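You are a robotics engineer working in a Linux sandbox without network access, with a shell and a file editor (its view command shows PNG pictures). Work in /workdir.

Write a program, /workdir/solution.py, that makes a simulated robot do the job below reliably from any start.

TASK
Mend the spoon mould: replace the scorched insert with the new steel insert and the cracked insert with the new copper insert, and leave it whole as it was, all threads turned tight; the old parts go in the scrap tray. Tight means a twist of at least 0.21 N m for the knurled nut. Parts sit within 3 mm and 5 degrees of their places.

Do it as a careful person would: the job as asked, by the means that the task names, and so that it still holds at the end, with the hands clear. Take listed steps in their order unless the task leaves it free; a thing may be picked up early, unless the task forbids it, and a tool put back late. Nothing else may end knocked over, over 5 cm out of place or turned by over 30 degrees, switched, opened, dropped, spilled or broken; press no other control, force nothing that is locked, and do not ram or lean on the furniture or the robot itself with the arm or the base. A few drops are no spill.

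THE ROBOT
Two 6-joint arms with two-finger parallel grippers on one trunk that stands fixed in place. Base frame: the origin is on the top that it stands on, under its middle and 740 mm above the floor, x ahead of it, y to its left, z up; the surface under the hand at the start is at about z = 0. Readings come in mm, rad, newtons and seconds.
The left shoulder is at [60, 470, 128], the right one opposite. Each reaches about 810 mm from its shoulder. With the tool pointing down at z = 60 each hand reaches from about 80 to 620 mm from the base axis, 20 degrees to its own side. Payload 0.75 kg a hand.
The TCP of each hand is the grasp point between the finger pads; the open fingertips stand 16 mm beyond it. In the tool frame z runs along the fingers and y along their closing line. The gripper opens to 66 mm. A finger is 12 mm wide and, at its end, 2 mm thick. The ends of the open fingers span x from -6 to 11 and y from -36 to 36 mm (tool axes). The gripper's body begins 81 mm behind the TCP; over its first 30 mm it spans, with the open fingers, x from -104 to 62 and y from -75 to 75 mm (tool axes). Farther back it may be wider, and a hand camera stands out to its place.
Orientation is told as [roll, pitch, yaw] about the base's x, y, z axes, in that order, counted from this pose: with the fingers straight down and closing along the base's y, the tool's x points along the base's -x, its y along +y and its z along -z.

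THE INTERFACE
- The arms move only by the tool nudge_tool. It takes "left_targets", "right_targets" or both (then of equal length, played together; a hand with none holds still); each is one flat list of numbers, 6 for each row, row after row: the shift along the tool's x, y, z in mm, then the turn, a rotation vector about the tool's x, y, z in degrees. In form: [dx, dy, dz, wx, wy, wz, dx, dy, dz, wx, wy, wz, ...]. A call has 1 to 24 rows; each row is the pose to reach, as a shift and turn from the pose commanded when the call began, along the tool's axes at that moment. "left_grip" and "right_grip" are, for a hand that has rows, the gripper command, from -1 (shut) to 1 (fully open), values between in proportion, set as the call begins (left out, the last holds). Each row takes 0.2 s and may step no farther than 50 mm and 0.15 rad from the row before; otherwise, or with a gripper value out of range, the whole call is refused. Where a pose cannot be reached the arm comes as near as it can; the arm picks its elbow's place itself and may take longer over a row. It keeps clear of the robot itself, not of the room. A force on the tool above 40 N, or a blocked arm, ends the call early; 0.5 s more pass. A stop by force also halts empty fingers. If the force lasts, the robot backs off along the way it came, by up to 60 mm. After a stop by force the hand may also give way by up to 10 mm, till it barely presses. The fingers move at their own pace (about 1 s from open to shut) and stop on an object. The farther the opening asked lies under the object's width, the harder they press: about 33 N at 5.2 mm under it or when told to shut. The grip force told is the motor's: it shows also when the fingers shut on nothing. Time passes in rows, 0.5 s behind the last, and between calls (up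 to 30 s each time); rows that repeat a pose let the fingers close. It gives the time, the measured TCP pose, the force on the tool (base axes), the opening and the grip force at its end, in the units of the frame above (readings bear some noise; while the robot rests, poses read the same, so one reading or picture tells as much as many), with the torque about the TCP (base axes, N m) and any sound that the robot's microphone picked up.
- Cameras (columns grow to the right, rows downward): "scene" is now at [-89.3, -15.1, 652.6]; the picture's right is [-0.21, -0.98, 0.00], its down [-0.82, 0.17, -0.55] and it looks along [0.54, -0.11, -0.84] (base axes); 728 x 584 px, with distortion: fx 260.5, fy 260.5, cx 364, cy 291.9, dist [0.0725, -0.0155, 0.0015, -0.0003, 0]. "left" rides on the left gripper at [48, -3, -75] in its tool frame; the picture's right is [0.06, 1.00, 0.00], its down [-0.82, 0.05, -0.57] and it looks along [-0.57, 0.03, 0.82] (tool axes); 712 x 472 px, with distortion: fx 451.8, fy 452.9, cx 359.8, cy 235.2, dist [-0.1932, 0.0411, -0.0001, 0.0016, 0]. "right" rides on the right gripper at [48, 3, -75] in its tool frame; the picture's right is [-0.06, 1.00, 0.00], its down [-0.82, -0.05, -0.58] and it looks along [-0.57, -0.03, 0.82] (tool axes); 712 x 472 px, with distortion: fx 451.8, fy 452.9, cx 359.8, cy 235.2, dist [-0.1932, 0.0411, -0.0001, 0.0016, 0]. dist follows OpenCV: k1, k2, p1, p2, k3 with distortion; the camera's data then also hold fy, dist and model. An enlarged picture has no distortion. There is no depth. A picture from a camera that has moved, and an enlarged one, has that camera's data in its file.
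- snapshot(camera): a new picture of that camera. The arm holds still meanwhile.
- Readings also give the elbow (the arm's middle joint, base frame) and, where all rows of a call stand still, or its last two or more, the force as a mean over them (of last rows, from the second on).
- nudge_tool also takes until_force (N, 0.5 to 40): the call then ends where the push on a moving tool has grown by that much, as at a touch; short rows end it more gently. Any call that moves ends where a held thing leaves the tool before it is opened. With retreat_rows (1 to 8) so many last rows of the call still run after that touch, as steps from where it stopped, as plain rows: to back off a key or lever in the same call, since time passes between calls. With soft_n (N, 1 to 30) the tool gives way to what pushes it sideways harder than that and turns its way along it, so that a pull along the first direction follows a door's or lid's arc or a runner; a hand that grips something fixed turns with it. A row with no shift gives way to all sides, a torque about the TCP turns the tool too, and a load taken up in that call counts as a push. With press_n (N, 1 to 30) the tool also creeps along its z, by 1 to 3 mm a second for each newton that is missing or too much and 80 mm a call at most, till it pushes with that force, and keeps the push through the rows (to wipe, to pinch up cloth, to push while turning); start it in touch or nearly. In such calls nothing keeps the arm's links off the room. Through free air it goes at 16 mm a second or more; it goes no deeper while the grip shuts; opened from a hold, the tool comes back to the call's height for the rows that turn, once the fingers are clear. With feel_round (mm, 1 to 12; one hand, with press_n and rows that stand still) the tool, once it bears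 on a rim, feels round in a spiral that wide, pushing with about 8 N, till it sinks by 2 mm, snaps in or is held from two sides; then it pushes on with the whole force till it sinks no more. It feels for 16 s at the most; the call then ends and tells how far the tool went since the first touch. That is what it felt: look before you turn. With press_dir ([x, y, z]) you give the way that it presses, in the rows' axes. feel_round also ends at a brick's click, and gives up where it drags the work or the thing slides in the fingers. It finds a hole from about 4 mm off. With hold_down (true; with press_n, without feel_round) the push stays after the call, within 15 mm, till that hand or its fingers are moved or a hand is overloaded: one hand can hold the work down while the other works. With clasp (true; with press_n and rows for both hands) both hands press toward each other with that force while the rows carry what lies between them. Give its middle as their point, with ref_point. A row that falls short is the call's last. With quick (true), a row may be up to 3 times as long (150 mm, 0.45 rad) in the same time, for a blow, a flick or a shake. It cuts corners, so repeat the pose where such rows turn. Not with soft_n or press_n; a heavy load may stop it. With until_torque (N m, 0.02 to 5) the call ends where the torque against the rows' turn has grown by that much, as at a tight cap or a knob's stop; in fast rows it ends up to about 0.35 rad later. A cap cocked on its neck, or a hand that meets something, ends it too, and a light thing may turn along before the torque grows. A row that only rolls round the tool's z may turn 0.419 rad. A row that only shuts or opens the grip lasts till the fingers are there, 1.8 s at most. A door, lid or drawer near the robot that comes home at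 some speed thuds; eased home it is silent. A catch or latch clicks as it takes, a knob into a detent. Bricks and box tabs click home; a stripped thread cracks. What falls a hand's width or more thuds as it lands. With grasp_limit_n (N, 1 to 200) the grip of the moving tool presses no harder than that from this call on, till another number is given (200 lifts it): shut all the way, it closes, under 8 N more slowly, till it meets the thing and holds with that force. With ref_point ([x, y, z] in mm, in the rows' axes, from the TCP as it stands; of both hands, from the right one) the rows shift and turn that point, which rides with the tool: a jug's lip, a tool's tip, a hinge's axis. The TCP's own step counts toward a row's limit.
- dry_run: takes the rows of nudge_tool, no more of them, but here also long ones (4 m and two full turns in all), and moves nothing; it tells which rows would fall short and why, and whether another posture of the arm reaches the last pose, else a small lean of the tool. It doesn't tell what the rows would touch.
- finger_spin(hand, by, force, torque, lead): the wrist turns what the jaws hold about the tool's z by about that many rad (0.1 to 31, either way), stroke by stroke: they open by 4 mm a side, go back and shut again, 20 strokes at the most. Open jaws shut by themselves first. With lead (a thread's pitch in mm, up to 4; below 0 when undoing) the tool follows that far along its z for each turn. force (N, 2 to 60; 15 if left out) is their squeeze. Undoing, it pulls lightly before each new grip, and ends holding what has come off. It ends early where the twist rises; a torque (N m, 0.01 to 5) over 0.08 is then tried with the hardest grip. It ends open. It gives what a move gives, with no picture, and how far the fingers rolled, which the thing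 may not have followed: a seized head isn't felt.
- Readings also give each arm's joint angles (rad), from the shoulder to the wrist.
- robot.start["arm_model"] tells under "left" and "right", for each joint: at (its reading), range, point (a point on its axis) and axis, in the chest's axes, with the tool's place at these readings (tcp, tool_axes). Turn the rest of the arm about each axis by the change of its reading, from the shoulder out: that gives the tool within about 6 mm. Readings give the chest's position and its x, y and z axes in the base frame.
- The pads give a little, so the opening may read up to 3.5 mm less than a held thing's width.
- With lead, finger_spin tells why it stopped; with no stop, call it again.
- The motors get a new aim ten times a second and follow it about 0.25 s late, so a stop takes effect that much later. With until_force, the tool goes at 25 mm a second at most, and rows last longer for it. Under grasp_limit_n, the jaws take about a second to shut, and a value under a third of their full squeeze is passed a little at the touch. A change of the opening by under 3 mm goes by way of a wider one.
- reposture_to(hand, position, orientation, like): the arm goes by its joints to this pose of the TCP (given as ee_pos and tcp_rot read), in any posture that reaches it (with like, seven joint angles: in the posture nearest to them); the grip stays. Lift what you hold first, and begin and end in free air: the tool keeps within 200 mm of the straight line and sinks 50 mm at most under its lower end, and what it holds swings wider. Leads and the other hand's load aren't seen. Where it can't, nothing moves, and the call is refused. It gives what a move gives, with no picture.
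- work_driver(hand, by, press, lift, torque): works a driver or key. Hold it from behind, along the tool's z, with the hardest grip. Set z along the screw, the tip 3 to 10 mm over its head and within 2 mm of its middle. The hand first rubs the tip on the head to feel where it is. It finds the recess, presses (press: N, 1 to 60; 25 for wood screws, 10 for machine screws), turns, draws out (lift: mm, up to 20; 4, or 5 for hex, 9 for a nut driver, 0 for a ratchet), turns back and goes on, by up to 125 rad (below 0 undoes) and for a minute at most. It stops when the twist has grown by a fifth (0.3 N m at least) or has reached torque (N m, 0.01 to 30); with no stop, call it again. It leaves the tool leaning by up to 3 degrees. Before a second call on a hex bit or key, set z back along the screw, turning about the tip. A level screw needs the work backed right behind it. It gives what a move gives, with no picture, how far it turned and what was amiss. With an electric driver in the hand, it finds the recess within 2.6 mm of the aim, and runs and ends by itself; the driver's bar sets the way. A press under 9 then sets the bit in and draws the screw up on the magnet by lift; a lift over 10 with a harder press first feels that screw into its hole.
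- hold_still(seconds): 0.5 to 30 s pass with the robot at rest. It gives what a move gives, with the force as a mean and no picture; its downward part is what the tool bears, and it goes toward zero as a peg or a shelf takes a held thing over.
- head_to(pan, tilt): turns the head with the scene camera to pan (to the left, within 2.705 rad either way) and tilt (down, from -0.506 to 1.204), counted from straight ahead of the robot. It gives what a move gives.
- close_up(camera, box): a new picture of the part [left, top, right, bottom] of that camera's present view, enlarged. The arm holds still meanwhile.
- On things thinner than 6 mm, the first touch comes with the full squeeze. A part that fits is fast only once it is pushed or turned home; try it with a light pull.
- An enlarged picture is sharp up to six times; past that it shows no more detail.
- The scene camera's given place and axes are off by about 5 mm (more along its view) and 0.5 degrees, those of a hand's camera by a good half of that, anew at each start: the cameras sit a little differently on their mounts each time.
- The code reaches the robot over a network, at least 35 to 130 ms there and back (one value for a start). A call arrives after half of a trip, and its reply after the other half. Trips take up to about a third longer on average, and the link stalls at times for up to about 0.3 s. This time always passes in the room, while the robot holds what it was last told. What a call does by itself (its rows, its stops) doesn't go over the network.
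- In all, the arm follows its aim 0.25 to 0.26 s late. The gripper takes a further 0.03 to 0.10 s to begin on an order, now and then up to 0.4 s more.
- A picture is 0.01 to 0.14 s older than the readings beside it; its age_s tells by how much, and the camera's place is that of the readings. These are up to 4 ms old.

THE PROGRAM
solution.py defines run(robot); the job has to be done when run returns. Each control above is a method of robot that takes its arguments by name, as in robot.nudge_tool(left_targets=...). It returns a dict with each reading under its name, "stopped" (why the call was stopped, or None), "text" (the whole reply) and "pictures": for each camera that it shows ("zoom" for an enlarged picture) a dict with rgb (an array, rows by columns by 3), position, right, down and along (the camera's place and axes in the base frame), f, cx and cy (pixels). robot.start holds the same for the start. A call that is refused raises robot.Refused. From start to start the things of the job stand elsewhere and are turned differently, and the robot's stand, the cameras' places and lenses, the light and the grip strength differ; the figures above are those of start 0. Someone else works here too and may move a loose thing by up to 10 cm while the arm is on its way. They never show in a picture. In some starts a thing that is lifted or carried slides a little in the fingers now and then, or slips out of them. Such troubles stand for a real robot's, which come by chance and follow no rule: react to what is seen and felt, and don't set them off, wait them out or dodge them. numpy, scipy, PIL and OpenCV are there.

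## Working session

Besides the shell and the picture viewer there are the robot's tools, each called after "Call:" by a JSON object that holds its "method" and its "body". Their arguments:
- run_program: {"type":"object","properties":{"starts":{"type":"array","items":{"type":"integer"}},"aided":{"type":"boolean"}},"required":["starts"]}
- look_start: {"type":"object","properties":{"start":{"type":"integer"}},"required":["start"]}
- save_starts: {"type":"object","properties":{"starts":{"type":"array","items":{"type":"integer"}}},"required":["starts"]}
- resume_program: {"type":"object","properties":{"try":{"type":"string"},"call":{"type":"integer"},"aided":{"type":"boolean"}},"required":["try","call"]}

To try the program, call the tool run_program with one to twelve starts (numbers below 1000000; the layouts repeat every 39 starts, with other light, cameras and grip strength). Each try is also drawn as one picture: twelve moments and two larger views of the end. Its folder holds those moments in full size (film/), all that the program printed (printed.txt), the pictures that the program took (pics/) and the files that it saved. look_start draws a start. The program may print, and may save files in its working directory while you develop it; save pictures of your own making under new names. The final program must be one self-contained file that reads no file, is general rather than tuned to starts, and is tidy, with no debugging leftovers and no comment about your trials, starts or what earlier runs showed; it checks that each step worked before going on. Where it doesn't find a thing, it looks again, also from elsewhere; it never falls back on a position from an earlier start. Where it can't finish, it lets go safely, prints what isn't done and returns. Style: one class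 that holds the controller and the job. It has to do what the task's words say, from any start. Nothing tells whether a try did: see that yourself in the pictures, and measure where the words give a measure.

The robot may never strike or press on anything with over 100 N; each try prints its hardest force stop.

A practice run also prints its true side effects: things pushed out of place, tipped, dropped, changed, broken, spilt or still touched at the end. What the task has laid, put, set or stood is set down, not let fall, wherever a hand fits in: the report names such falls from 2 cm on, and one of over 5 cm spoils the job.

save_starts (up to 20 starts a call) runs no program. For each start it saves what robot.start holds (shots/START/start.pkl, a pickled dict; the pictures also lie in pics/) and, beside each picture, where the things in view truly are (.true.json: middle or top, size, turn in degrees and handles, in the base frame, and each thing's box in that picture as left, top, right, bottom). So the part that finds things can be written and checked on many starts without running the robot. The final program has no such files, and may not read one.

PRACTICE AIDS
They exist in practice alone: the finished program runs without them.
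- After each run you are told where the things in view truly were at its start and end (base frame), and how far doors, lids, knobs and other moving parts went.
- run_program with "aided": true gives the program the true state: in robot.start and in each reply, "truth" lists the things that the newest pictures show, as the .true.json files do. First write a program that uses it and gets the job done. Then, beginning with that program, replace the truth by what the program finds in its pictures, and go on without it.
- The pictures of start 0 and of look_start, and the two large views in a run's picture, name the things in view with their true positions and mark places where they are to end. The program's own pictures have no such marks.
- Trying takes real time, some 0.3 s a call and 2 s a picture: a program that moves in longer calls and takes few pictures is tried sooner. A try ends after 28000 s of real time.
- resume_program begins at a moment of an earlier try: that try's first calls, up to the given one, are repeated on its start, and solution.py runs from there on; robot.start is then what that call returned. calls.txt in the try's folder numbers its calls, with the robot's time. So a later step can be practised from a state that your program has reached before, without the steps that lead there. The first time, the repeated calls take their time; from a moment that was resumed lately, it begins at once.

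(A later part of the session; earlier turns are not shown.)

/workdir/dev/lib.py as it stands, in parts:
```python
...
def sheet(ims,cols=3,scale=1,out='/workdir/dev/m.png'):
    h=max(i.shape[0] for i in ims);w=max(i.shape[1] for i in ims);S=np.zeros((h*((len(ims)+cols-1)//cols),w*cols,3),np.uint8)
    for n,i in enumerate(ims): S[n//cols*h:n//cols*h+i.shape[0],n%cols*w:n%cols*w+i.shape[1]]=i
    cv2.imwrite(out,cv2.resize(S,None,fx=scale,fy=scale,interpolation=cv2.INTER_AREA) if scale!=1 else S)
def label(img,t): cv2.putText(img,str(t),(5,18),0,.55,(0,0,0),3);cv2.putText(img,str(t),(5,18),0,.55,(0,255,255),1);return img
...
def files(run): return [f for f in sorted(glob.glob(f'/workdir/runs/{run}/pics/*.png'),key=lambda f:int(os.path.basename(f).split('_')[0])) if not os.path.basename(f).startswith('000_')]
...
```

```bash
cd /workdir; awk '/===== 8 /,0' runs/033_start133/log.txt | grep -v "settle\|recognise" | cut -c1-210 | head -90
```

```text
 274   410 p52 ===== 8 fitting the steel insert real 875
 274   410 p52  TAKE steel insert left proper tilt 0 [ 3. -0. 27.] [ 180.    0.  180.]
 275   416 p52  travel right [ 300. -440.  220.] miss [ 0.2 -0.6 -1.2]
 277   422 p52  travel left [109.1  -7.2  87.1] miss [-0.8  0.3  0.4]
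 278   422 p53  observe steel insert 0.69 [ -64.  -163.1   -5.3] [-0.1  0.5 60. ] TRUE [ -61.2 -163.1   -6. ] yaw 60 tilt 0
 280   425 p54  observe steel insert 0.66 [ -63.3 -163.5   -5.2] [-0.2  0.7 60.2] TRUE [ -61.2 -163.1   -6. ] yaw 60 tilt 0
 289   434 p54  feel True plan [  5.4  10.7  16.1] got [ 0.7  3.6  9.1] F [-10 -11 -12]
 289   434 p54  lift True 5 19.33458694471777 [-1.1  1.8 11.5] sag [  2.  -32.5   2.    0.  -12.2   3.7]
 290   434 p55  grip ['0.68'] [ 5.4 -0.  -0.9] [ -0.2   0.4 179.7] w 33.7 at [ -66.2 -163.7    6.5] [  0.5   0.6  60.8] TRUE [ -64.2 -163.1    5. ] yaw 60 tilt 1
 290   434 p55  PUT steel insert left [150. -10.   0.] tilt 0 lean 0
 292   442 p55  travel left [150.  -12.4  51.1] miss [ 1.6  0.5  0.6]
 293   442 p56  grip ['0.68'] [ 5.3  0.  -0.6] [   0.1    0.9  179.9] w 33.7 at [ -64.3 -136.4   18.1] [ 0.2 -0.9  1.8] TRUE [ -62.6 -136.1   16. ] yaw 1 tilt 1
 299   448 p56  feel False plan [ -2.8  -5.7  -8.5 -11.3 -14.1] got [ -1.5  -5.1  -8.4 -10.3 -10.7] F [  1   1   1   4  10]
 303   451 p57  observe steel insert 0.56 [ -64.5 -135.2   -5.2] [ 0.2  0.8  1.3] TRUE [ -62.7 -135.1   -6. ] yaw 1 tilt 0
 303   451 p57  TAKE steel insert right proper tilt 0 [-3.  0. 27.] [ 180.    0.    0.]
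 305   458 p57  travel left [ 300.  440.  220.] miss [-0.6 -0.  -1.4]
 306   463 p57  travel right [149.6 -24.8  86.8] miss [-1.  -0.4 -1.8]
 307   463 p58  observe steel insert 0.53 [ -59.3 -135.    -4.7] [-0.4 -0.7  1.3] TRUE [ -62.7 -135.1   -6. ] yaw 1 tilt 0
 309   466 p59  observe steel insert 0.62 [ -59.9 -134.8   -5.2] [-0.3 -0.7  1.4] TRUE [ -62.7 -135.1   -6. ] yaw 1 tilt 0
 324   480 p59  feel True plan [  5.6  11.2  16.8] got [  5.6  10.5  17.7] F [-11 -12  -9]
 324   480 p59  lift True 8 19.322682659104135 [-1.4  1.3 19.4] sag [ -0.8 -42.5  -6.5   4.6  -2.6   0.3]
 325   480 p60  grip ['0.62'] [-1.  -0.1  0.1] [ 0.2 -0.2 -0. ] w 33.7 at [ -62.  -136.1   13.8] [-0.1  0.7  1.4] TRUE [ -63.6 -136.1   12. ] yaw 1 tilt 1
 326   483 p60 DROP steel insert [-41.5   0.3  85.1] [ 0.3  0.8 -0.1] over 6 of 16
 329   487 p60 PRINT While fitting the steel insert: dropped on purpose.
 329   487 p60 RECOVER ['While fitting the steel insert: dropped on purpose.']
 333   495 p60  travel right [ 300. -440.  220.] miss [-0.1  0.8 -2.9]
 335   495 p62  find_mould ['0.81'] [-0.3  0.4  0. ] [ 0.  0.  0.]
 339   495 p66  SEARCH steel insert True pics 4 cpu 27 [-43.8  -2.9  25.9] [-1.4  0.7  0.4] t2 TRUE [-43.    0.2  22. ] yaw 0 tilt 0
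 346   495 p73  TAKE steel insert right proper tilt 2 [-3.  0. 27.] [ 180.    0.    0.]
 347   530 p73  travel right [283.8 -49.6 118.7] miss [ 1.8 -0.   1.4]
 348   530 p74  sight right ['0.50'] fix [ 0.  0.  0.] [ 0.  0.  0.]
 348   530 p74  observe steel insert 0.50 [-43.8  -2.9  25.9] [-1.4  0.7  0.4] TRUE [-43.    0.2  22. ] yaw 0 tilt 0
 348   530 p74 PRINT While fitting the steel insert: the mould is not where it was.
 348   530 p74 RECOVER ['While fitting the steel insert: the mould is not where it was.']
 352   538 p74  travel right [ 300. -440.  220.] miss [ 0.2 -0.1 -0.7]
 354   538 p76  find_mould ['0.82'] [-0.  0.  0.] [ 0.  0. -0.]
 361   538 p83  TAKE steel insert right proper tilt 2 [-3.  0. 27.] [ 180.    0.    0.]
 362   545 p83  travel right [283.8 -49.6 118.7] miss [-0.5  1.8 -0.4]
 363   545 p84  sight right ['0.52'] fix [ 0.  0.  0.] [ 0.  0.  0.]
 363   545 p84  observe steel insert 0.52 [-43.8  -2.9  25.9] [-1.4  0.7  0.4] TRUE [-43.    0.2  22. ] yaw 0 tilt 0
 363   545 p84 PRINT While fitting the steel insert: the mould is not where it was.
 363   545 p84 RECOVER ['While fitting the steel insert: the mould is not where it was.']
 367   553 p84  travel right [ 300. -440.  220.] miss [-1.8  1.3 -1.3]
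 369   553 p86  find_mould ['0.82'] [-0. -0.  0.] [ 0.  0. -0.]
 376   553 p93  TAKE steel insert right proper tilt 2 [-3.  0. 27.] [ 180.    0.    0.]
 377   561 p93  travel right [283.8 -49.6 118.7] miss [ 2.1 -0.7  1.3]
 378   561 p94  sight right ['0.50'] fix [ 0.  0.  0.] [ 0.  0.  0.]
 378   561 p94  observe steel insert 0.50 [-43.8  -2.9  25.9] [-1.4  0.7  0.4] TRUE [-43.    0.2  22. ] yaw 0 tilt 0
 378   561 p94 PRINT While fitting the steel insert: the mould is not where it was.
 378   561 p94 RECOVER ['While fitting the steel insert: the mould is not where it was.']
 382   569 p94  travel right [ 300. -440.  220.] miss [ 1.1  0.7  0.7]
 384   569 p96  find_mould ['0.82'] [ 0.  0.  0.] [ 0.  0. -0.]
 391   569 p103  TAKE steel insert right proper tilt 2 [-3.  0. 27.] [ 180.    0.    0.]
 392   576 p103  travel right [283.8 -49.6 118.7] miss [-0.4  0.4 -0.2]
 393   576 p104  sight right ['0.51'] fix [ 0.  0.  0.] [ 0.  0.  0.]
 393   576 p104  observe steel insert 0.51 [-43.8  -2.9  25.9] [-1.4  0.7  0.4] TRUE [-43.    0.2  22. ] yaw 0 tilt 0
 393   576 p104 PRINT While fitting the steel insert: the mould is not where it was.
 393   576 p104 RECOVER ['While fitting the steel insert: the mould is not where it was.']
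 397   584 p104  travel right [ 300. -440.  220.] miss [-0.2  0.7  0.1]
 399   584 p106  find_mould ['0.82'] [-0. -0.  0.] [ 0.  0. -0.]
 406   584 p113  TAKE steel insert right proper tilt 2 [-3.  0. 27.] [ 180.    0.    0.]
 407   592 p113  travel right [283.8 -49.6 118.7] miss [ 0.9 -1.3  0.7]
 408   592 p114  sight right ['0.50'] fix [ 0.  0.  0.] [ 0.  0.  0.]
 408   592 p114  observe steel insert 0.50 [-43.8  -2.9  25.9] [-1.4  0.7  0.4] TRUE [-43.    0.2  22. ] yaw 0 tilt 0
 408   592 p114 PRINT While fitting the steel insert: the mould is not where it was.
 408   592 p114 RECOVER ['While fitting the steel insert: the mould is not where it was.']
 412   600 p114  travel right [ 300. -440.  220.] miss [ 2.1  1.4 -0.5]
 414   600 p116  find_mould ['0.82'] [-0.  0.  0.] [ 0.  0.  0.]
 421   600 p123  TAKE steel insert right proper tilt 2 [-3.  0. 27.] [ 180.    0.    0.]
 422   608 p123  travel right [283.8 -49.6 118.7] miss [ 0.7  0.5 -0.1]
 423   608 p124  sight right ['0.51'] fix [ 0.  0.  0.] [ 0.  0.  0.]
 423   608 p124  observe steel insert 0.51 [-43.8  -2.9  25.9] [-1.4  0.7  0.4] TRUE [-43.    0.2  22. ] yaw 0 tilt 0
 423   608 p124 PRINT While fitting the steel insert: the mould is not where it was.
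 423   608 p124 RECOVER ['While fitting the steel insert: the mould is not where it was.']
 427   616 p124  travel right [ 300. -440.  220.] miss [-0.8  1.   2.1]
 429   616 p126  find_mould ['0.82'] [ 0. -0.  0.] [ 0.  0. -0.]
 436   616 p133  TAKE steel insert right proper tilt 2 [-3.  0. 27.] [ 180.    0.    0.]
 437   624 p133  travel right [283.8 -49.6 118.7] miss [ 1.  -1.  -0.5]
 438   624 p134  sight right ['0.51'] fix [ 0.  0.  0.] [ 0.  0.  0.]
 438   624 p134  observe steel insert 0.51 [-43.8  -2.9  25.9] [-1.4  0.7  0.4] TRUE [-43.    0.2  22. ] yaw 0 tilt 0
 438   624 p134 PRINT While fitting the steel insert: the mould is not where it was.
 438   624 p134 RECOVER ['While fitting the steel insert: the mould is not where it was.']
 442   632 p134  travel right [ 300. -440.  220.] miss [-0.2  0.2 -1.1]
 444   632 p136  find_mould ['0.83'] [-0.  0.  0.] [ 0.  0.  0.]
 451   632 p143  TAKE steel insert right proper tilt 2 [-3.  0. 27.] [ 180.    0.    0.]
 452   640 p143  travel right [283.8 -49.6 118.7] miss [ 0.4 -0.2  0.1]
 453   640 p144  sight right ['0.52'] fix [ 0.  0.  0.] [ 0.  0.  0.]
 453   640 p144  observe steel insert 0.52 [-43.8  -2.9  25.9] [-1.4  0.7  0.4] TRUE [-43.    0.2  22. ] yaw 0 tilt 0
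 453   640 p144 PRINT While fitting the steel insert: the mould is not where it was.
 453   640 p144 RECOVER ['While fitting the steel insert: the mould is not where it was.']
```

```bash
cd /workdir; awk '/===== 10 /,/===== 11 /' runs/033_start122/log.txt | grep -v "settle\|recognise\|travel\|RECOVER\|feel" | cut -c1-190 | awk '/DROP/,0' | head -70
```

```text
(no output)
```

```bash
cd /workdir; awk '/===== 7 /,0' runs/033_start124/log.txt | grep -v "settle\|travel\|RECOVER\|feel\|find_mould\|recognise" | cut -c1-200 | head -90
```

```text
 358   573 p90 ===== 7 scrapping the scorched insert real 1248
 358   573 p90  TAKE scorched insert right proper tilt 0 [-3.  0. 27.] [ 180.    0.    0.]
 360   578 p91  sight right ['0.72'] fix [ 0.1  0.7  0.6] [-0.1 -0.2 -0.2]
 360   578 p91  observe scorched insert 0.75 [-42.8   0.4  22.5] [ 0.5 -0.1 -0.3] TRUE [-43.4  -0.   22. ] yaw 0 tilt 0
 362   581 p92  sight right ['0.70'] fix [ 0.4 -0.3 -0.8] [ 0.1  0.3  0.1]
 362   581 p92  observe scorched insert 0.80 [-42.5   0.5  23.1] [ 0.8 -0.5 -0.1] TRUE [-43.4  -0.   22. ] yaw 0 tilt 0
 373   591 p92  lift True 9 53.0 [ 1.  -1.7 22.6] sag [ -2.8 -41.1  -6.5   1.5  -1.2  -0.5]
 374   592 p92 DROP scorched insert [  45.8    3.8  104.7] [ 0.2  0.4 -0.1] over 13 of 15
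 377   596 p92 PRINT While scrapping the scorched insert: dropped on purpose.
 382   603 p93 MOVED scorched insert [260.0, -62.0, 39.0] -98.0 -> [317.0, -147.0, 17.0] -98.0 tilt 180
 387   603 p98  SEARCH scorched insert True pics 4 cpu 16 [ 33.1  67.6  23.4] [-179.9    0.5  179.4] t179 TRUE [ 32.8  68.2   0. ] yaw 0 tilt 180
 394   603 p105  DRAG scorched insert [ 33.1  67.6  23.4] [-179.9    0.5  179.4] TRUE [ 32.8  68.2   0. ] yaw 0 tilt 180
 397   631 p106  observe scorched insert 0.85 [ 32.7  67.5  22.1] [ 179.7    0.8 -180. ] TRUE [ 32.8  68.2   0. ] yaw 0 tilt 180
 416   656 p110  SEARCH scorched insert True pics 4 cpu 17 [ 32.9  68.   24.1] [177.4  -0.8  -0.8] t177 TRUE [ 32.7  69.2   0. ] yaw 0 tilt 180
 416   656 p110  TAKE copper insert right proper tilt 1 [-3.  0. 27.] [ 180.    0.    0.]
 418   678 p111  observe copper insert 0.70 [-55.1 107.3   0.6] [  -0.3    1.2 -169.4] TRUE [-56.5 107.2   0. ] yaw -169 tilt 0
 420   681 p112  observe copper insert 0.71 [-55.7 107.8   0.8] [  -0.7    0.9 -169.4] TRUE [-56.5 107.2   0. ] yaw -169 tilt 0
 429   689 p112  lift True 6 25.64425853115425 [ 0.4 -0.9 17.9] sag [ -0.7 -42.2  -4.8  -0.8  -3.   -0.4]
 429   689 p112  PUT copper insert right [ 250.   70.    6.] tilt 0 lean 0
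 430   693 p112 DROP copper insert [-106.6   50.8  103.4] [  -1.2   -1.9 -170.3] over 5 of 22
 433   696 p112 PRINT While scrapping the scorched insert: dropped on purpose.
 438   703 p113 MOVED copper insert [368.0, -64.0, 17.0] 93.0 -> [334.0, -4.0, 29.0] 94.0 tilt 66
 443   703 p118  SEARCH scorched insert True pics 4 cpu 16 [-108.4   54.3   20.8] [  66.3   -0.6 -167.6] t66 TRUE [ 32.7  69.2   0. ] yaw 0 tilt 180
 447   703 p122  SEARCH copper insert True pics 4 cpu 16 [ 32.9  67.9  24.3] [-177.6    0.9  179.2] t177 TRUE [-111.2   65.2    0. ] yaw -168 tilt 66
 453   703 p128  TAKE scorched insert right makeshift 23 lean 31 air 2.2 tilt 66 [-22.8  19.5  11.5] [ -90.   -0. -160.]
 455   745 p129  observe scorched insert 0.62 [-108.9   57.7   16.7] [  67.6   -0.2 -168.1] TRUE [ 32.7  69.2   0. ] yaw 0 tilt 180
 457   747 p130  observe scorched insert 0.72 [-108.8   57.4   18.3] [  67.3   -0.1 -168.1] TRUE [ 32.7  69.2   0. ] yaw 0 tilt 180
 479   766 p130  lift True 16 61.72374702346313 [ 0.  -2.9 55.5] sag [ -1.8 -44.9  -8.6   1.2  -1.3  -3.3]
 480   766 p131 MOVED copper insert [334.0, -4.0, 29.0] 94.0 -> [335.0, -7.0, 85.0] 94.0 tilt 67
 480   766 p131  grip ['0.77'] [-12.6 -15.9  25.1] [  89.3  -20.2 -179.8] w 22.6 at [-106.2   58.2   73.3] [  67.1    0.8 -168.1] TRUE [ 32.7  69.2   0. ] yaw 0 tilt 180
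 480   766 p131  PUT scorched insert right [ 115.4   77.7   19.5] tilt 31 lean 60
 484   780 p132 MOVED copper insert [335.0, -7.0, 85.0] 94.0 -> [113.0, 80.0, 60.0] -149.0 tilt 33
 484   780 p132  grip ['0.82'] [-11.8 -15.8  26.6] [ 89.7 -22.6 179.9] w 22.6 at [-164.6 -160.2   46.7] [ 24.7  21.5 -49.5] TRUE [ 32.7  69.2   0. ] yaw 0 tilt 180
 487   783 p132 PRINT While scrapping the scorched insert: the scorched insert met something on its spot.
 505   797 p132  lift True 17 95 [ 0.  -1.1 84.2] sag [ -0.6 -36.6 -12.1  11.3   4.7   2.6]
 508   806 p133 MOVED copper insert [113.0, 80.0, 60.0] -149.0 -> [316.0, -438.0, 195.0] 0.0 tilt 90
 517   806 p142  grip ['0.70'] [-12.1 -15.9  27.1] [  89.7  -22.8 -179.8] w 22.6 at [ 308.3  105.8  189.1] [ 90.6  22.3  98.1] TRUE [ 32.7  69.2   0. ] yaw 0 tilt 180
 517   806 p142  PUT scorched insert right [ 105.6   87.9   20. ] tilt 31 lean 60
 518   812 p142 DROP scorched insert [ 121.    28.5  167.2] [ 104.4   42.    66.3] over 14 of 34
 521   815 p142 PRINT While scrapping the scorched insert: dropped on purpose.
 526   821 p143 MOVED copper insert [317.0, -438.0, 196.0] 0.0 -> [219.0, -274.0, 17.0] 42.0 tilt 180
 526   821 p143 MOVED scrap tray [261.0, -362.0, 21.0] -97.0 -> [258.0, -385.0, 21.0] -95.0 tilt 0
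 531   821 p148  SEARCH scorched insert True pics 4 cpu 20 [173.5 -12.6  22.9] [-177.9   -0.8  139.8] t178 TRUE [ 32.7  69.2   0. ] yaw 0 tilt 180
 536   821 p153  SEARCH scrap tray True pics 4 cpu 3 [ 276.7   40.5    0.6] [  -0.2    0.  -176.8] t0 TRUE [ 276.7   42.9    0. ] yaw 3 tilt 0
 542   821 p159  TAKE scorched insert right makeshift 42 lean 9 air 6.7 tilt 178 [ 5.5 -0.  -4.2] [   0.   10.  180.]
 544   851 p160  observe scorched insert 0.86 [171.9 -11.8  22.8] [-178.2    0.2  139.8] TRUE [ 32.7  69.2   0. ] yaw 0 tilt 180
 546   853 p161  observe scorched insert 0.96 [172.1 -11.5  23.4] [-179.    -0.9  139.6] TRUE [ 32.7  69.2   0. ] yaw 0 tilt 180
 559   865 p161  lift True 9 48.30941852689057 [-0.8 -0.1 41.5] sag [  2.  -17.9  -4.7   3.6  -2.   -1.1]
 560   865 p162 MOVED copper insert [219.0, -274.0, 17.0] 42.0 -> [217.0, -274.0, 59.0] 42.0 tilt 180
 560   865 p162  grip ['0.88'] [ 2.7 -0.2 31.3] [-180.     9.7  179.5] w 41.8 at [171.9 -12.6  64.8] [-178.6   -0.6  140.1] TRUE [ 32.7  69.2   0. ] yaw 0 tilt 180
 560   865 p162  PUT scorched insert right [ 140.8   87.2   36.8] tilt 104 lean 66
 563   875 p163 MOVED copper insert [217.0, -274.0, 59.0] 42.0 -> [128.0, 87.0, 46.0] 161.0 tilt 106
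 563   875 p163  grip ['0.86'] [ 2.3 -0.2 31.9] [ 179.8    7.5  179.8] w 41.8 at [-172.2 -141.1   46.2] [-176.5  -73.   -99.6] TRUE [ 32.7  69.2   0. ] yaw 0 tilt 180
 573   891 p164 MOVED copper insert [128.0, 87.0, 46.0] 161.0 -> [130.0, 93.0, 34.0] 164.0 tilt 105
 588   966 p177  SEARCH scorched insert True pics 14 cpu 78 [ 245.8 -275.3   24.9] [-107.7  -16.1  155.7] t107 TRUE [ 32.7  69.2   0. ] yaw 0 tilt 180
 588   966 p177  TAKE scorched insert right makeshift 23 lean 17 air 16.4 tilt 104 [  1.4 -19.4  11.5] [  90.    0.  170.]
 591   986 p178  observe scorched insert 0.22 [ 245.1 -274.7   16.3] [-104.     0.   155.1] TRUE [ 32.7  69.2   0. ] yaw 0 tilt 180
 591   986 p178 PRINT While scrapping the scorched insert: the scorched insert is not where it was.
 610  1059 p191  SEARCH scorched insert True pics 11 cpu 67 [ 243.5 -272.4   26.5] [-112.8  -16.1  154.7] t112 TRUE [ 32.7  69.2   0. ] yaw 0 tilt 180
 619  1079 p198  TAKE scorched insert right makeshift 23 lean 14 air 16.9 tilt 104 [  3.5 -19.   11.5] [  90.    0. -180.]
 621  1086 p199  observe scorched insert 0.71 [ 236.3 -288.5   29.3] [-111.9    6.7 -174.8] TRUE [ 32.7  69.2   0. ] yaw 0 tilt 180
 623  1089 p200  observe scorched insert 0.71 [ 236.6 -291.    29.5] [-114.     6.2 -175. ] TRUE [ 32.7  69.2   0. ] yaw 0 tilt 180
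 627  1094 p200 PRINT While scrapping the scorched insert: the fingers did not close on the scorched insert.
 652  1169 p219  SEARCH scorched insert True pics 11 cpu 65 [ 245.3 -275.5   24.5] [-107.3  -15.9  155.3] t107 TRUE [ 32.7  69.2   0. ] yaw 0 tilt 180
 656  1188 p221  TAKE scorched insert right makeshift 23 lean 17 air 16.1 tilt 104 [  5.5 -18.2  11.5] [  90.    0. -170.]
 658  1194 p222  observe scorched insert 0.74 [ 243.7 -278.3   12.1] [-108.3    5.9 -174. ] TRUE [ 32.7  69.2   0. ] yaw 0 tilt 180
 660  1197 p223  observe scorched insert 0.62 [ 244.  -280.7   13.3] [-110.8    5.7 -174.3] TRUE [ 32.7  69.2   0. ] yaw 0 tilt 180
 663  1201 p223 PRINT While scrapping the scorched insert: the fingers did not close on the scorched insert.
 688  1281 p242  SEARCH scorched insert True pics 11 cpu 70 [ 246.2 -273.9   25.7] [109.1  16.  -25. ] t108 TRUE [ 32.7  69.2   0. ] yaw 0 tilt 180
 692  1301 p244  TAKE scorched insert right makeshift 23 lean 24 air 15.3 tilt 104 [  0.8  19.5  11.5] [ 90.   0. -20.]
 694  1307 p245  observe scorched insert 0.09 [ 245.5 -273.3   15.8] [104.    0.  -25.7] TRUE [ 32.7  69.2   0. ] yaw 0 tilt 180
 694  1307 p245 PRINT While scrapping the scorched insert: the scorched insert is not where it was.
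 713  1385 p258  SEARCH scorched insert True pics 11 cpu 72 [ 243.4 -272.5   26.2] [113.5  16.5 -25.6] t113 TRUE [ 32.7  69.2   0. ] yaw 0 tilt 180
 722  1405 p265  TAKE scorched insert right makeshift 23 lean 33 air 15.6 tilt 104 [ 25.   19.1  11.5] [ 90.   0. -30.]
 724  1413 p266  observe scorched insert 0.18 [ 242.7 -271.5   16.6] [104.    0.  -26.9] TRUE [ 32.7  69.2   0. ] yaw 0 tilt 180
 724  1413 p266 PRINT While scrapping the scorched insert: the scorched insert is not where it was.
 743  1495 p279  SEARCH scorched insert True pics 11 cpu 75 [ 245.6 -275.5   25. ] [106.9  15.9 -24.5] t106 TRUE [ 32.7  69.2   0. ] yaw 0 tilt 180
 752  1516 p286  TAKE scorched insert right makeshift 23 lean 24 air 16.1 tilt 104 [  0.8  19.5  11.5] [ 90.   0. -20.]
 754  1524 p287  observe scorched insert 0.19 [ 244.9 -275.    16.6] [104.    0.  -24.9] TRUE [ 32.7  69.2   0. ] yaw 0 tilt 180
 754  1524 p287 PRINT While scrapping the scorched insert: the scorched insert is not where it was.
 754  1524 p287 ===== 21 letting go real 2925
 758  1532 p287 PRINT Not done: scrapping the scorched insert, fitting the steel insert, scrapping the cracked insert, fitting the copper insert, fitting the retainer frame, fitting the sprue plate, f
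 758  1532 p287 PRINT calls 758 clock 1532.2 real 2932
```

```bash
cd /workdir; sed -n 75,306p src/c_parts.py
```

```text
    """Level distance of points from an obstacle; below zero within it."""
    beyond = np.abs((points[..., :2] - block.place[:2, 3]) @ block.place[:2, :2]) - block.half
    outside = np.linalg.norm(np.maximum(beyond, 0), axis=-1)
    return outside + np.minimum(beyond.max(-1), 0) - block.radius


def distance_to(place, blocks):
    return min(gap(place[:3, 3], block) for block in blocks)


def placed(places, points):
    return points @ places[:, :3, :3].transpose(0, 2, 1) + places[:, None, :3, 3]


def clearance(places, points, blocks):
    """For each of the places, how far these points of a thing stay from the obstacles."""
    points = placed(places, points)
    room = np.full(len(places), np.inf)
    for block in blocks:
        low_enough = points[..., 2] < block.top + 6
        room = np.minimum(room, np.where(low_enough, gap(points, block), np.inf).min(1))
    return room


def hand_room(arm, hands, part, blocks):
    """By how much the hand, at each of these poses on a part, is within reach and clear of obstacles."""
    distance = distance_from(arm, hands)
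    spare_reach, spare_roll = part.reach - distance, ROLL_LIMIT - np.abs(wrist_roll(arm, hands)[1])
    return np.min([3 * spare_reach, 13 + spare_reach / 2, distance - 170, 100 * spare_roll,
                   clearance(hands, hand_outline(part.opening), blocks)], axis=0)


def free_spots(part, holds, blocks, board):
    """Places where the part lies flat and each (arm, grip) can hold it, and the room they leave."""
    x, y, yaw = (values.ravel() for values in np.mgrid[0:420:10, -380:300:10, 0:360:15])
    spots = twists(np.c_[x, y, 0 * x, 0 * x, 0 * x, np.radians(yaw)])
    spots = spots[(clearance(spots, np.zeros((1, 3)), blocks) > part.size[1] / 2)
                  & np.all([distance_from(arm, spots) < part.reach for arm, _ in holds], axis=0)]
    points = placed(spots, footprint(part))
    off_board = gap(points, obstacle(board, (310, 95), BOARD_TOP))
    room = np.minimum(np.maximum(off_board.min(1), -off_board.max(1)) + 5, points[..., 0].min(1) + 30)
    spots[:, 2, 3] = BOARD_TOP * (off_board.max(1) < 0)
    spots, room = spots[room > 12], room[room > 12]
    room = np.minimum(room, clearance(spots, footprint(part), blocks))
    spots, room = spots[room > 0], room[room > 0]
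    for arm, grip in holds:
        room = np.minimum(room, hand_room(arm, spots @ grip, part, blocks))
    return spots[room > 0], np.minimum(room[room > 0], AMPLE_ROOM)


def effort(spots, place):
    """A small cost for carrying a part far, or turning it much, from a place to the spots."""
    turning = 1 - spots[:, :2, 0] @ place[:2, 0]
    return 0.015 * np.linalg.norm(spots[:, :2, 3] - place[:2, 3], axis=1) + 0.5 * turning


def best_pair(part, spots, room, place):
    """Two of the spots that leave the most room for two like parts, and that room."""
    costs = effort(spots, place)
    order = np.argsort(costs - room)[:6000]
    spots, room, costs = spots[order], room[order], costs[order]
    best = -np.inf, None, None, 0
    for first in range(0, len(spots), 1 + len(spots) // 120):
        apart = clearance(spots, footprint(part), blocks_of(part, spots[first]))
        both = np.minimum(np.minimum(room, room[first]), apart + 5)
        worth = both - costs - costs[first]
        second = np.argmax(worth)
        if worth[second] > best[0]:
            best = worth[second], spots[first], spots[second], both[second]
    return best[1:]


def robot_obstacles(arms):
    """The head's mast and the feet of the arms."""
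    return [obstacle(IDENTITY, (0, 0), 700, 55),
            *(obstacle(pose(arm.shoulder), (0, 0), 300, 100) for arm in arms)]


def leaflet_obstacles(board):
    """The leaflet that leans behind the board, and the ground in front of it."""
    back = np.sign(board[0, 1])
    return [obstacle(board @ shift(y=back * 300), (310, 200), 0),
            obstacle(board @ shift(y=back * 380), (310, 200), 300)]


def require(condition, trouble):
    if not condition:
        raise RuntimeError(trouble)


# ---------------------------------------------------------------- parts that have tumbled

def solids_of(shape, place):
    """The blocks that a placed shape is made of; a tilted one is boxed in as a whole."""
    if tilt_of(place) > 5:
        points = moved(inverse(level(place, 0)) @ place, shape.points)
        low, high = points.min(0), points.max(0)
        return [obstacle(level(place, 0) @ pose((low + high) / 2), (high - low)[:2] / 2, high[2])]
    z = place[2, 3]
    return ([obstacle(place @ shift(x, y), (length / 2, width / 2), z + high, 0, z + low)
             for length, width, low, high, x, y in shape.boxes]
            + [obstacle(place @ shift(x), (0, 0), z + high, radius, z + low)
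               for radius, low, high, x in shape.posts])


def air(points, blocks):
    """How far points are from the nearest of the obstacles; below zero within one."""
    nearest, z = np.inf, points[..., 2]
    for block in blocks:
        upright = np.maximum(z - block.top, block.bottom - z)
        nearest = np.minimum(nearest, np.maximum(gap(points, block), upright))
    return nearest


def stances_of(part):
    """Ways in which a dropped part can lie, apart from its heading."""
    pitches = [0] if part.shape is NUT else [0, 12] if part.long else range(0, 90, 20)
    most = 80 if part.shape is FRAME else 180
    return [turn("y", pitch) @ turn("x", roll) for pitch in pitches
            for roll in np.arange(-most, most, 20 / np.cos(np.radians(pitch)))]


def along_sight(shape, place, eye, rises, blocks):
    """A pose, raised along the line of sight by each of the rises, and the air round the shape there."""
    ray = (eye - place[:3, 3]) / (eye - place[:3, 3])[2]
    places = np.array([shift(*ray * rise) @ place for rise in rises])
    points = np.vstack([shape.points[::3] * [scale, scale, 1] for scale in (1, 0.6, 0.25)])
    return places, air(placed(places, points), blocks)


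def resting_poses(shape, place, eye, blocks):
    """The poses on the line of sight through a pose at which the shape may lie on something."""
    places, room = along_sight(shape, place, eye, range(80, -50, -2), blocks)
    sunk = (room < -2).mean(1)
    first, last = np.argmax(sunk > 0), np.flatnonzero(sunk < 0.02).max(initial=0)
    return places[[first, last] if last > first + 5 else [(first + last) // 2]]


def grounded(shape, place, eye, blocks):
    """A measured pose, with its distance from the eye corrected so that it neither floats nor sinks."""
    rises = np.arange(-12, 13)
    places, room = along_sight(shape, place, eye, rises, blocks)
    return places[np.argmin(np.abs(room.min(1)) + 0.3 * np.abs(rises))]


def tipping(down):
    """The least turn that makes a direction point straight down."""
    return pose(rotation=Rotation.align_vectors([(0, 0, -1)], [down])[0].as_matrix())


def at_rest(part, blocks):
    """A loose part's pose on what it lies on. An insert with nothing to lean on lies on a face."""
    place, middle = part.place, moved(part.place, middle_of(part)[:3, 3])
    points = moved(place, part.shape.points)
    ground = np.max([block.top * (gap(points, block) < 3) for block in blocks], axis=0)
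    if part.shape is INSERT and np.ptp(ground) == 0:
        faces = np.vstack([(0, 0, -1), (0, 0, 1), INSERT_SIDES]) @ place[:3, :3].T
        place = pose(middle) @ tipping(faces[np.argmin(faces[:, 2])]) @ pose(-middle) @ place
    return grounded(part.shape, place, place[:3, 3] + [0, 0, 1], blocks)


def pinches(part):
    """Each width at which the fingers can close on a part, with the grips that do so."""
    flatwise, ends = turn("x", 90), (-22, 0, 22)
    if part.shape is NUT:
        middles = {29: [shift(z=z) @ turn("z", yaw) for z in (8, 13) for yaw in range(0, 180, 15)]}
    elif part.long:
        middles = {56: [shift(x, 0, 8) for x in ends],
                   16: [shift(x, y, 8) @ flatwise for x in ends for y in (-18, 18)]}
        if part.shape is FRAME:
            middles[20] = [shift(z=z) @ turn("z", 90) for z in (8, 11)]
    else:
        middles = {34: [shift(x, 0, 14) for x in ends], 42: [shift(x, 0, 7) for x in ends],
                   23: [shift(x, y, 11.5) @ flatwise for x in ends for y in (-7, 7)]}
    swings = np.array([turn("z", spin) @ turn("y", angle) @ shift(-3.5, 0, -12)
                       for spin in (0, 180) for angle in range(0, 360, 10)])
    return [(width, np.concatenate([middle @ swings for middle in some]))
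            for width, some in middles.items()]


def hand_skin(width):
    """Points all over the gripper and the room it closes through, and the margin each needs."""
    opening = opening_for(width)
    fingers = [(x, side * y, 16 - back) for back in range(0, 50, 5) for side in (-1, 1)
               for x in np.linspace(-1.5 - 0.36 * back, 8.5 + 0.2 * back, 3)
               for y in np.linspace(width / 2 + 1 + 0.1 * back, opening / 2 + 2 + 0.43 * back, 4)]
    body = [line for length, breadth, x, low, high in (
        (50, opening + 84, 0, -81, -32), (70, 150, 0, -111, -81), (32, 40, 46, -111, -66),
        (90, 50, -80, -111, -81), (90, 90, 0, -200, -111))
        for line in prism(rectangle(length, breadth, x), low, high)]
    points = np.vstack([fingers, model(body).points[::10]])
    return points, 0.05 * np.linalg.norm(points[:, ::2] - [3.5, 16], axis=1)


def hand_air(hands, width, blocks):
    """How far the open hand, at each of the poses, stays from the obstacles."""
    points, margins = hand_skin(width)
    return (air(placed(hands, points), blocks) - margins).min(1)


def way_in(hands, width, blocks):
    """The same for the whole way from which the hand comes to each of the poses."""
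    stages = (LOOKOUT, shift(z=-25), IDENTITY)
    return np.min([hand_air(hands @ stage, width, blocks) for stage in stages], axis=0)


def righting(part, grips, width, most_lean=85):
    """For each grip, the stance nearest to upright in which the hand can put the part down.

    Also returns a cost for how far that stance and the hand are from upright. An insert that
    would not fall upright is stood squarely on a side, lest it topple over.
    """
    lean, bearing = (np.radians(values.ravel()) for values in np.mgrid[0:most_lean:3, 0:360:10])
    downs = np.c_[np.sin(lean) * np.cos(bearing), np.sin(lean) * np.sin(bearing), np.cos(lean)]
    points, margins = hand_skin(width)
    hand_depth = (downs @ points.T + margins).max(1)
    stances, costs = [], []
    for grip in grips:
        in_part = downs @ grip[:3, :3].T
        depth = (in_part @ part.shape.points[::3].T).max(1)
        tilt = np.degrees(np.arccos(np.clip(-in_part[:, 2], -1, 1)))
        if part.shape is INSERT:
            topples = (np.abs(in_part[:, :2]) * part.size[2] > -in_part[:, 2:] * part.size[:2]).any(1)
            askew = np.degrees(np.arccos((in_part @ INSERT_SIDES.T).max(1).clip(max=1)))
            tilt = np.where(topples, 100 + 2 * askew, tilt)
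        sunk = np.maximum(hand_depth + 1 - depth + in_part @ grip[:3, 3], 0)
        cost = tilt + 0.3 * np.degrees(lean) + 100 * sunk
        best = np.argmin(cost)
        tipped = tipping(in_part[best])
        stances.append(shift(*-(tipped @ middle_of(part))[:2, 3], depth[best]) @ tipped)
        costs.append(cost[best])
    return stances, np.array(costs)
```

```bash
cd /workdir; cat > dev/t39.py <<'EOF'
exec(open('/workdir/dev/lib.py').read())
F=files('033_start124')
ims=[label(cv2.resize(cv2.imread(F[n-1]),(640,480)),'%d %s'%(n,os.path.basename(F[n-1]))) for n in (163,164,166,177,178,199)]
sheet(ims,3,.9)
EOF
python dev/t39.py; grep -n "recognise\|SEARCH" runs/033_start124/log.txt | awk -F'p' '{print}' | sed -n '/p16[3-9]\|p17[0-8]/p' | cut -c1-150; awk '/===== 10 /,/===== 11 /' runs/033_start122/log.txt | grep -v "settle\|recognise\|travel\|RECOVER\|feel\|find_mould" | cut -c1-170 | head -50
```

```text
387: 576   891 p167   recognise scorched insert 167 0.51 38 [-177.7 -138.8   30.5] [179.1 -74.3 -97.9]
388: 577   891 p168   recognise scorched insert 168 0.55 61 [-488.6  160.5   -1.7] [ -3.9  -5.6 -72.6]
389: 578   891 p169   recognise scorched insert 169 0.54 57 [-488.1  161.4   -2.9] [ -1.   -5.1 -73.4]
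390: 579   891 p170   recognise scorched insert 170 0.56 69 [-491.3  165.1   -7.3] [ -1.4  -4.6 -73.6]
391: 580   891 p171   recognise scorched insert 171 0.55 57 [-457.4  150.5   27.6] [ 55.1 -44.1 -49.6]
392: 581   891 p172   recognise scorched insert 172 0.52 45 [-488.6  160.1   -1.8] [ -4.   -5.3 -72.7]
393: 582   891 p173   recognise scorched insert 173 0.51 35 [-456.5  148.    28.1] [-53.6  46.2 132.5]
394: 583   891 p174   recognise scorched insert 174 0.54 53 [-487.9  161.3   -2.7] [ -0.9  -5.  -73.4]
395: 584   891 p175   recognise scorched insert 175 0.55 64 [-491.7  165.5   -7.8] [ -1.5  -4.5 -73.6]
397: 588   966 p177   recognise scorched insert 177 0.61 49 [ 261.4 -289.5   16.2] [118.2  -1.2  10.4]
398: 588   966 p177  SEARCH scorched insert True pics 14 cpu 78 [ 245.8 -275.3   24.9] [-107.7  -16.1  155.7] t107 TRUE [ 32.7  69.2   0. ] yaw 0 tilt
 615   860 p141 ===== 10 fitting the copper insert real 1665
 615   860 p141  TAKE copper insert left proper tilt 8 [ 3. -0. 27.] [ 180.    0.  180.]
 619   874 p142  observe copper insert 0.70 [-203.1   99.6   -1.5] [ -2.4  -8.6 -82.7] TRUE [-199.5  105.8   -6. ] yaw -83 tilt 8
 621   876 p143  observe copper insert 0.64 [-202.5   99.7   -1.4] [ -2.2  -9.4 -82.7] TRUE [-199.5  105.8   -6. ] yaw -83 tilt 8
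 633   887 p143  lift True 9 29.287305423462836 [-5.4 -0.7 28.8] sag [ -0.2 -48.5  -3.9   4.4  -4.6  -2.7]
 634   887 p144  grip ['0.77'] [ 5.6 -0.1 -1.3] [   0.4   -1.1 -179.9] w 33.7 at [-203.    97.9   28. ] [  0.1   0.9 -83. ] TRUE [-201.   100.9   28. ] yaw -83 tilt 2
 634   887 p144  PUT copper insert left [ 150.   70.    0.] tilt 0 lean 1
 637   895 p145  grip ['0.74'] [ 5.5 -0.  -1.3] [   0.3   -1.1 -179.9] w 33.7 at [-212.7 -135.7   26.6] [ 0.1 -1.1 -4.8] TRUE [-215.4 -132.7   24. ] yaw -5 tilt 1
 647   904 p146  observe copper insert 0.72 [-214.2 -134.5   -5. ] [-0.2 -0.9 -4. ] TRUE [-216.3 -131.6   -6. ] yaw -4 tilt 0
 647   904 p146  TAKE copper insert right proper tilt 0 [-3.  0. 27.] [ 180.    0.    0.]
 651   916 p147  observe copper insert 0.66 [-213.7 -134.5   -7.1] [-0.3 -0.2 -4. ] TRUE [-216.3 -131.6   -6. ] yaw -4 tilt 0
 653   918 p148  observe copper insert 0.69 [-213.3 -134.6   -6.7] [-1.  -0.7 -3.8] TRUE [-216.3 -131.6   -6. ] yaw -4 tilt 0
 665   929 p148  lift True 8 18.097326305600564 [-0.4 -3.3 10.3] sag [  1.5 -43.6  -8.6  -2.   -1.3   1.2]
 666   929 p149  grip ['0.71'] [-0.7 -0.1 -0.5] [ 0.2 -0.4  0.2] w 33.7 at [-210.3 -134.3    3.1] [ 0.2 -0.6 -4. ] TRUE [-213.2 -130.9    4. ] yaw -4 tilt 1
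 668   934 p150  grip ['0.66'] [-0.7 -0.1 -0.5] [ 0.3 -0.4  0.2] w 33.7 at [ 41.1   1.5  59.2] [ 1.1  1.1 -0.1] TRUE [ 42.3   1.3  57. ] yaw -1 tilt 2
 668   934 p150  sight right ['0.66', '0.63'] fix [ 0.1 -1.1  0.2] [ 0.  -0.2  0. ] held [ 42.2   1.6  59.3] [ 1.2  1.2 -0.1] TRUE [ 42.3   1.3  57. ] yaw -1 tilt 2
 671   937 p151  grip ['0.70'] [-0.7 -0.1 -0.6] [ 0.1 -0.5  0.2] w 33.7 at [ 41.4   1.3  35.7] [ 0.7  1.2 -0. ] TRUE [ 41.2   0.4  34. ] yaw 0 tilt 2
 671   937 p151  sight right ['0.70', '0.53'] fix [ 0.  0.  0.] [ 0.  0.  0.] held [ 41.4   1.3  35.7] [ 0.7  1.2 -0. ] TRUE [ 41.2   0.4  34. ] yaw 0 tilt 2
 671   937 p151 PRINT While fitting the copper insert: the mould is not where it was.
 682   946 p151  lift True 10 95 [-0.3  0.6 53.9] sag [  1.4 -29.7  -9.3  -0.5   0.7   0.2]
 693   951 p161  grip ['0.64'] [-0.8 -0.1 -0.5] [ 0.4 -0.1  0.2] w 33.7 at [304.8 -28.  192.6] [  0.1   1.4 -94.4] TRUE [304.6 -29.7 191. ] yaw -95 tilt 2
 695   959 p162  grip ['0.66'] [-0.7 -0.1 -0.5] [ 0.3 -0.4  0.2] w 33.7 at [41.  -0.  51.4] [-0.3  0.   0.3] TRUE [ 40.2   0.5  50. ] yaw 0 tilt 0
 695   959 p162  sight right ['0.66', '0.60'] fix [ 0.5 -0.1 -0.2] [ 0.1  0.1  0.1] held [ 41.2   0.4  51.2] [-0.4  0.1  0.4] TRUE [ 40.2   0.5  50. ] yaw 0 tilt 0
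 697   961 p163  grip ['0.71'] [-0.7 -0.1 -0.6] [ 0.3 -0.5  0.2] w 33.7 at [ 41.6   1.3  38.4] [ 1.   1.1 -0.2] TRUE [ 41.2   0.4  37. ] yaw -1 tilt 2
 697   961 p163  sight right ['0.71', '0.51'] fix [ 0.  0.  0.] [ 0.  0.  0.] held [ 41.6   1.3  38.4] [ 1.   1.1 -0.2] TRUE [ 41.2   0.4  37. ] yaw -1 tilt 2
 697   961 p163 PRINT While fitting the copper insert: the mould is not where it was.
 709   971 p163  lift True 11 95 [-0.3 -0.8 48.3] sag [ -0.5 -31.2  -5.2   0.8   1.1   1.6]
 720   976 p173  grip ['0.66'] [-0.8 -0.1 -0.5] [ 0.4 -0.   0.2] w 33.7 at [304.4 -28.2 189.5] [  0.2   0.5 -94.6] TRUE [304.5 -30.7 189. ] yaw -95 tilt 1
 722   984 p174  grip ['0.66'] [-0.7 -0.1 -0.5] [ 0.3 -0.4  0.2] w 33.7 at [45.9 -1.  53.7] [-0.   0.4 -0.2] TRUE [45.1 -0.9 53. ] yaw -1 tilt 0
 722   984 p174  sight right ['0.66', '0.61'] fix [ 0.4  0.1  0.5] [-0.   0.2 -0. ] held [45.8 -0.7 54.2] [-0.3  0.4 -0.3] TRUE [45.1 -0.9 53. ] yaw -1 tilt 0
 724   986 p175  grip ['0.70'] [-0.7 -0.1 -0.6] [ 0.2 -0.5  0.2] w 33.7 at [ 42.2   1.2  37.8] [ 0.7  1.  -0.1] TRUE [ 41.2   0.4  36. ] yaw 0 tilt 2
 724   986 p175  sight right ['0.70', '0.54'] fix [ 0.  0.  0.] [ 0.  0.  0.] held [ 42.2   1.2  37.8] [ 0.7  1.  -0.1] TRUE [ 41.2   0.4  36. ] yaw 0 tilt 2
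 724   986 p175 PRINT While fitting the copper insert: the mould is not where it was.
 737   996 p175  lift True 12 95 [  0.6   0.6  54.8] sag [  0.  -38.7 -12.9   0.3   0.1   2. ]
 748  1001 p185  grip ['0.66'] [-0.9 -0.1 -0.5] [ 0.4  0.1  0.2] w 33.7 at [306.  -28.5 193.4] [  0.1   1.1 -94.5] TRUE [307.5 -30.9 191. ] yaw -95 tilt 2
 750  1009 p186  grip ['0.64'] [-0.8 -0.1 -0.5] [ 0.3 -0.4  0.2] w 33.7 at [ 42.    1.8  54. ] [ 0.4  1.   0.2] TRUE [ 41.3   1.4  52. ] yaw 0 tilt 1
 750  1009 p186  sight right ['0.64', '0.64'] fix [-0.2 -0.3 -0.5] [ 0.  -0.1 -0.1] held [ 42.3   1.6  53.5] [ 0.5  1.1  0.1] TRUE [ 41.3   1.4  52. ] yaw 0 tilt 1
 755  1014 p187  grip ['0.70'] [-0.7 -0.1 -0.7] [-0.  -0.5  0.1] w 33.7 at [ 42.1   1.2  35. ] [ 0.3  0.6 -0.2] TRUE [ 41.2   0.4  34. ] yaw -1 tilt 1
 755  1014 p187  sight right ['0.70', '0.53'] fix [ 0.  0.  0.] [ 0.  0.  0.] held [ 42.1   1.2  35. ] [ 0.3  0.6 -0.2] TRUE [ 41.2   0.4  34. ] yaw -1 tilt 1
 755  1014 p187 PRINT While fitting the copper insert: the mould is not where it was.
 768  1024 p187  lift True 12 95 [-0.4  1.  55. ] sag [  1.3 -37.8 -11.   -1.3   2.3   3.2]
 779  1029 p197  grip ['0.64'] [-0.9 -0.1 -0.5] [ 0.3 -0.1  0.2] w 33.7 at [305.8 -28.6 191.8] [  0.2   1.2 -94.8] TRUE [305.5 -30.7 190. ] yaw -95 tilt 2
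 781  1038 p198  grip ['0.64'] [-0.8 -0.1 -0.5] [ 0.3 -0.4  0.1] w 33.7 at [43.1 -0.4 53.4] [ 0.1  0.4  0.1] TRUE [42.1 -0.7 52. ] yaw 0 tilt 1
 781  1038 p198  sight right ['0.64', '0.59'] fix [ 0.3  0.2  0.1] [ 0.   0.1 -0. ] held [42.9 -0.2 53.5] [-0.   0.4  0. ] TRUE [42.1 -0.7 52. ] yaw 0 tilt 1
 784  1041 p199  grip ['0.70'] [-0.8 -0.1 -0.6] [ 0.2 -0.5  0.2] w 33.7 at [ 41.9   1.   35.7] [ 1.   1.1 -0.1] TRUE [ 41.2   0.4  34. ] yaw 0 tilt 2
 784  1041 p199  sight right ['0.70', '0.54'] fix [ 0.  0.  0.] [ 0.  0.  0.] held [ 41.9   1.   35.7] [ 1.   1.1 -0.1] TRUE [ 41.2   0.4  34. ] yaw 0 tilt 2
 784  1041 p199 PRINT While fitting the copper insert: the mould is not where it was.
 797  1052 p199  lift True 12 95 [-0.5  0.4 53.1] sag [  1.5 -34.1 -10.3   0.3  -1.5   3.6]
 808  1056 p209  grip ['0.67'] [-0.9 -0.1 -0.5] [ 0.3 -0.1  0.2] w 33.7 at [304.8 -26.8 190.5] [ -0.1   1.  -94.7] TRUE [305.6 -29.7 189. ] yaw -96 tilt 2
 810  1065 p210  grip ['0.66'] [-0.8 -0.1 -0.5] [ 0.2 -0.4  0.1] w 33.7 at [ 41.9   1.5  54.8] [ 0.5  0.9  0.4] TRUE [ 41.2   0.4  53. ] yaw 0 tilt 1
```

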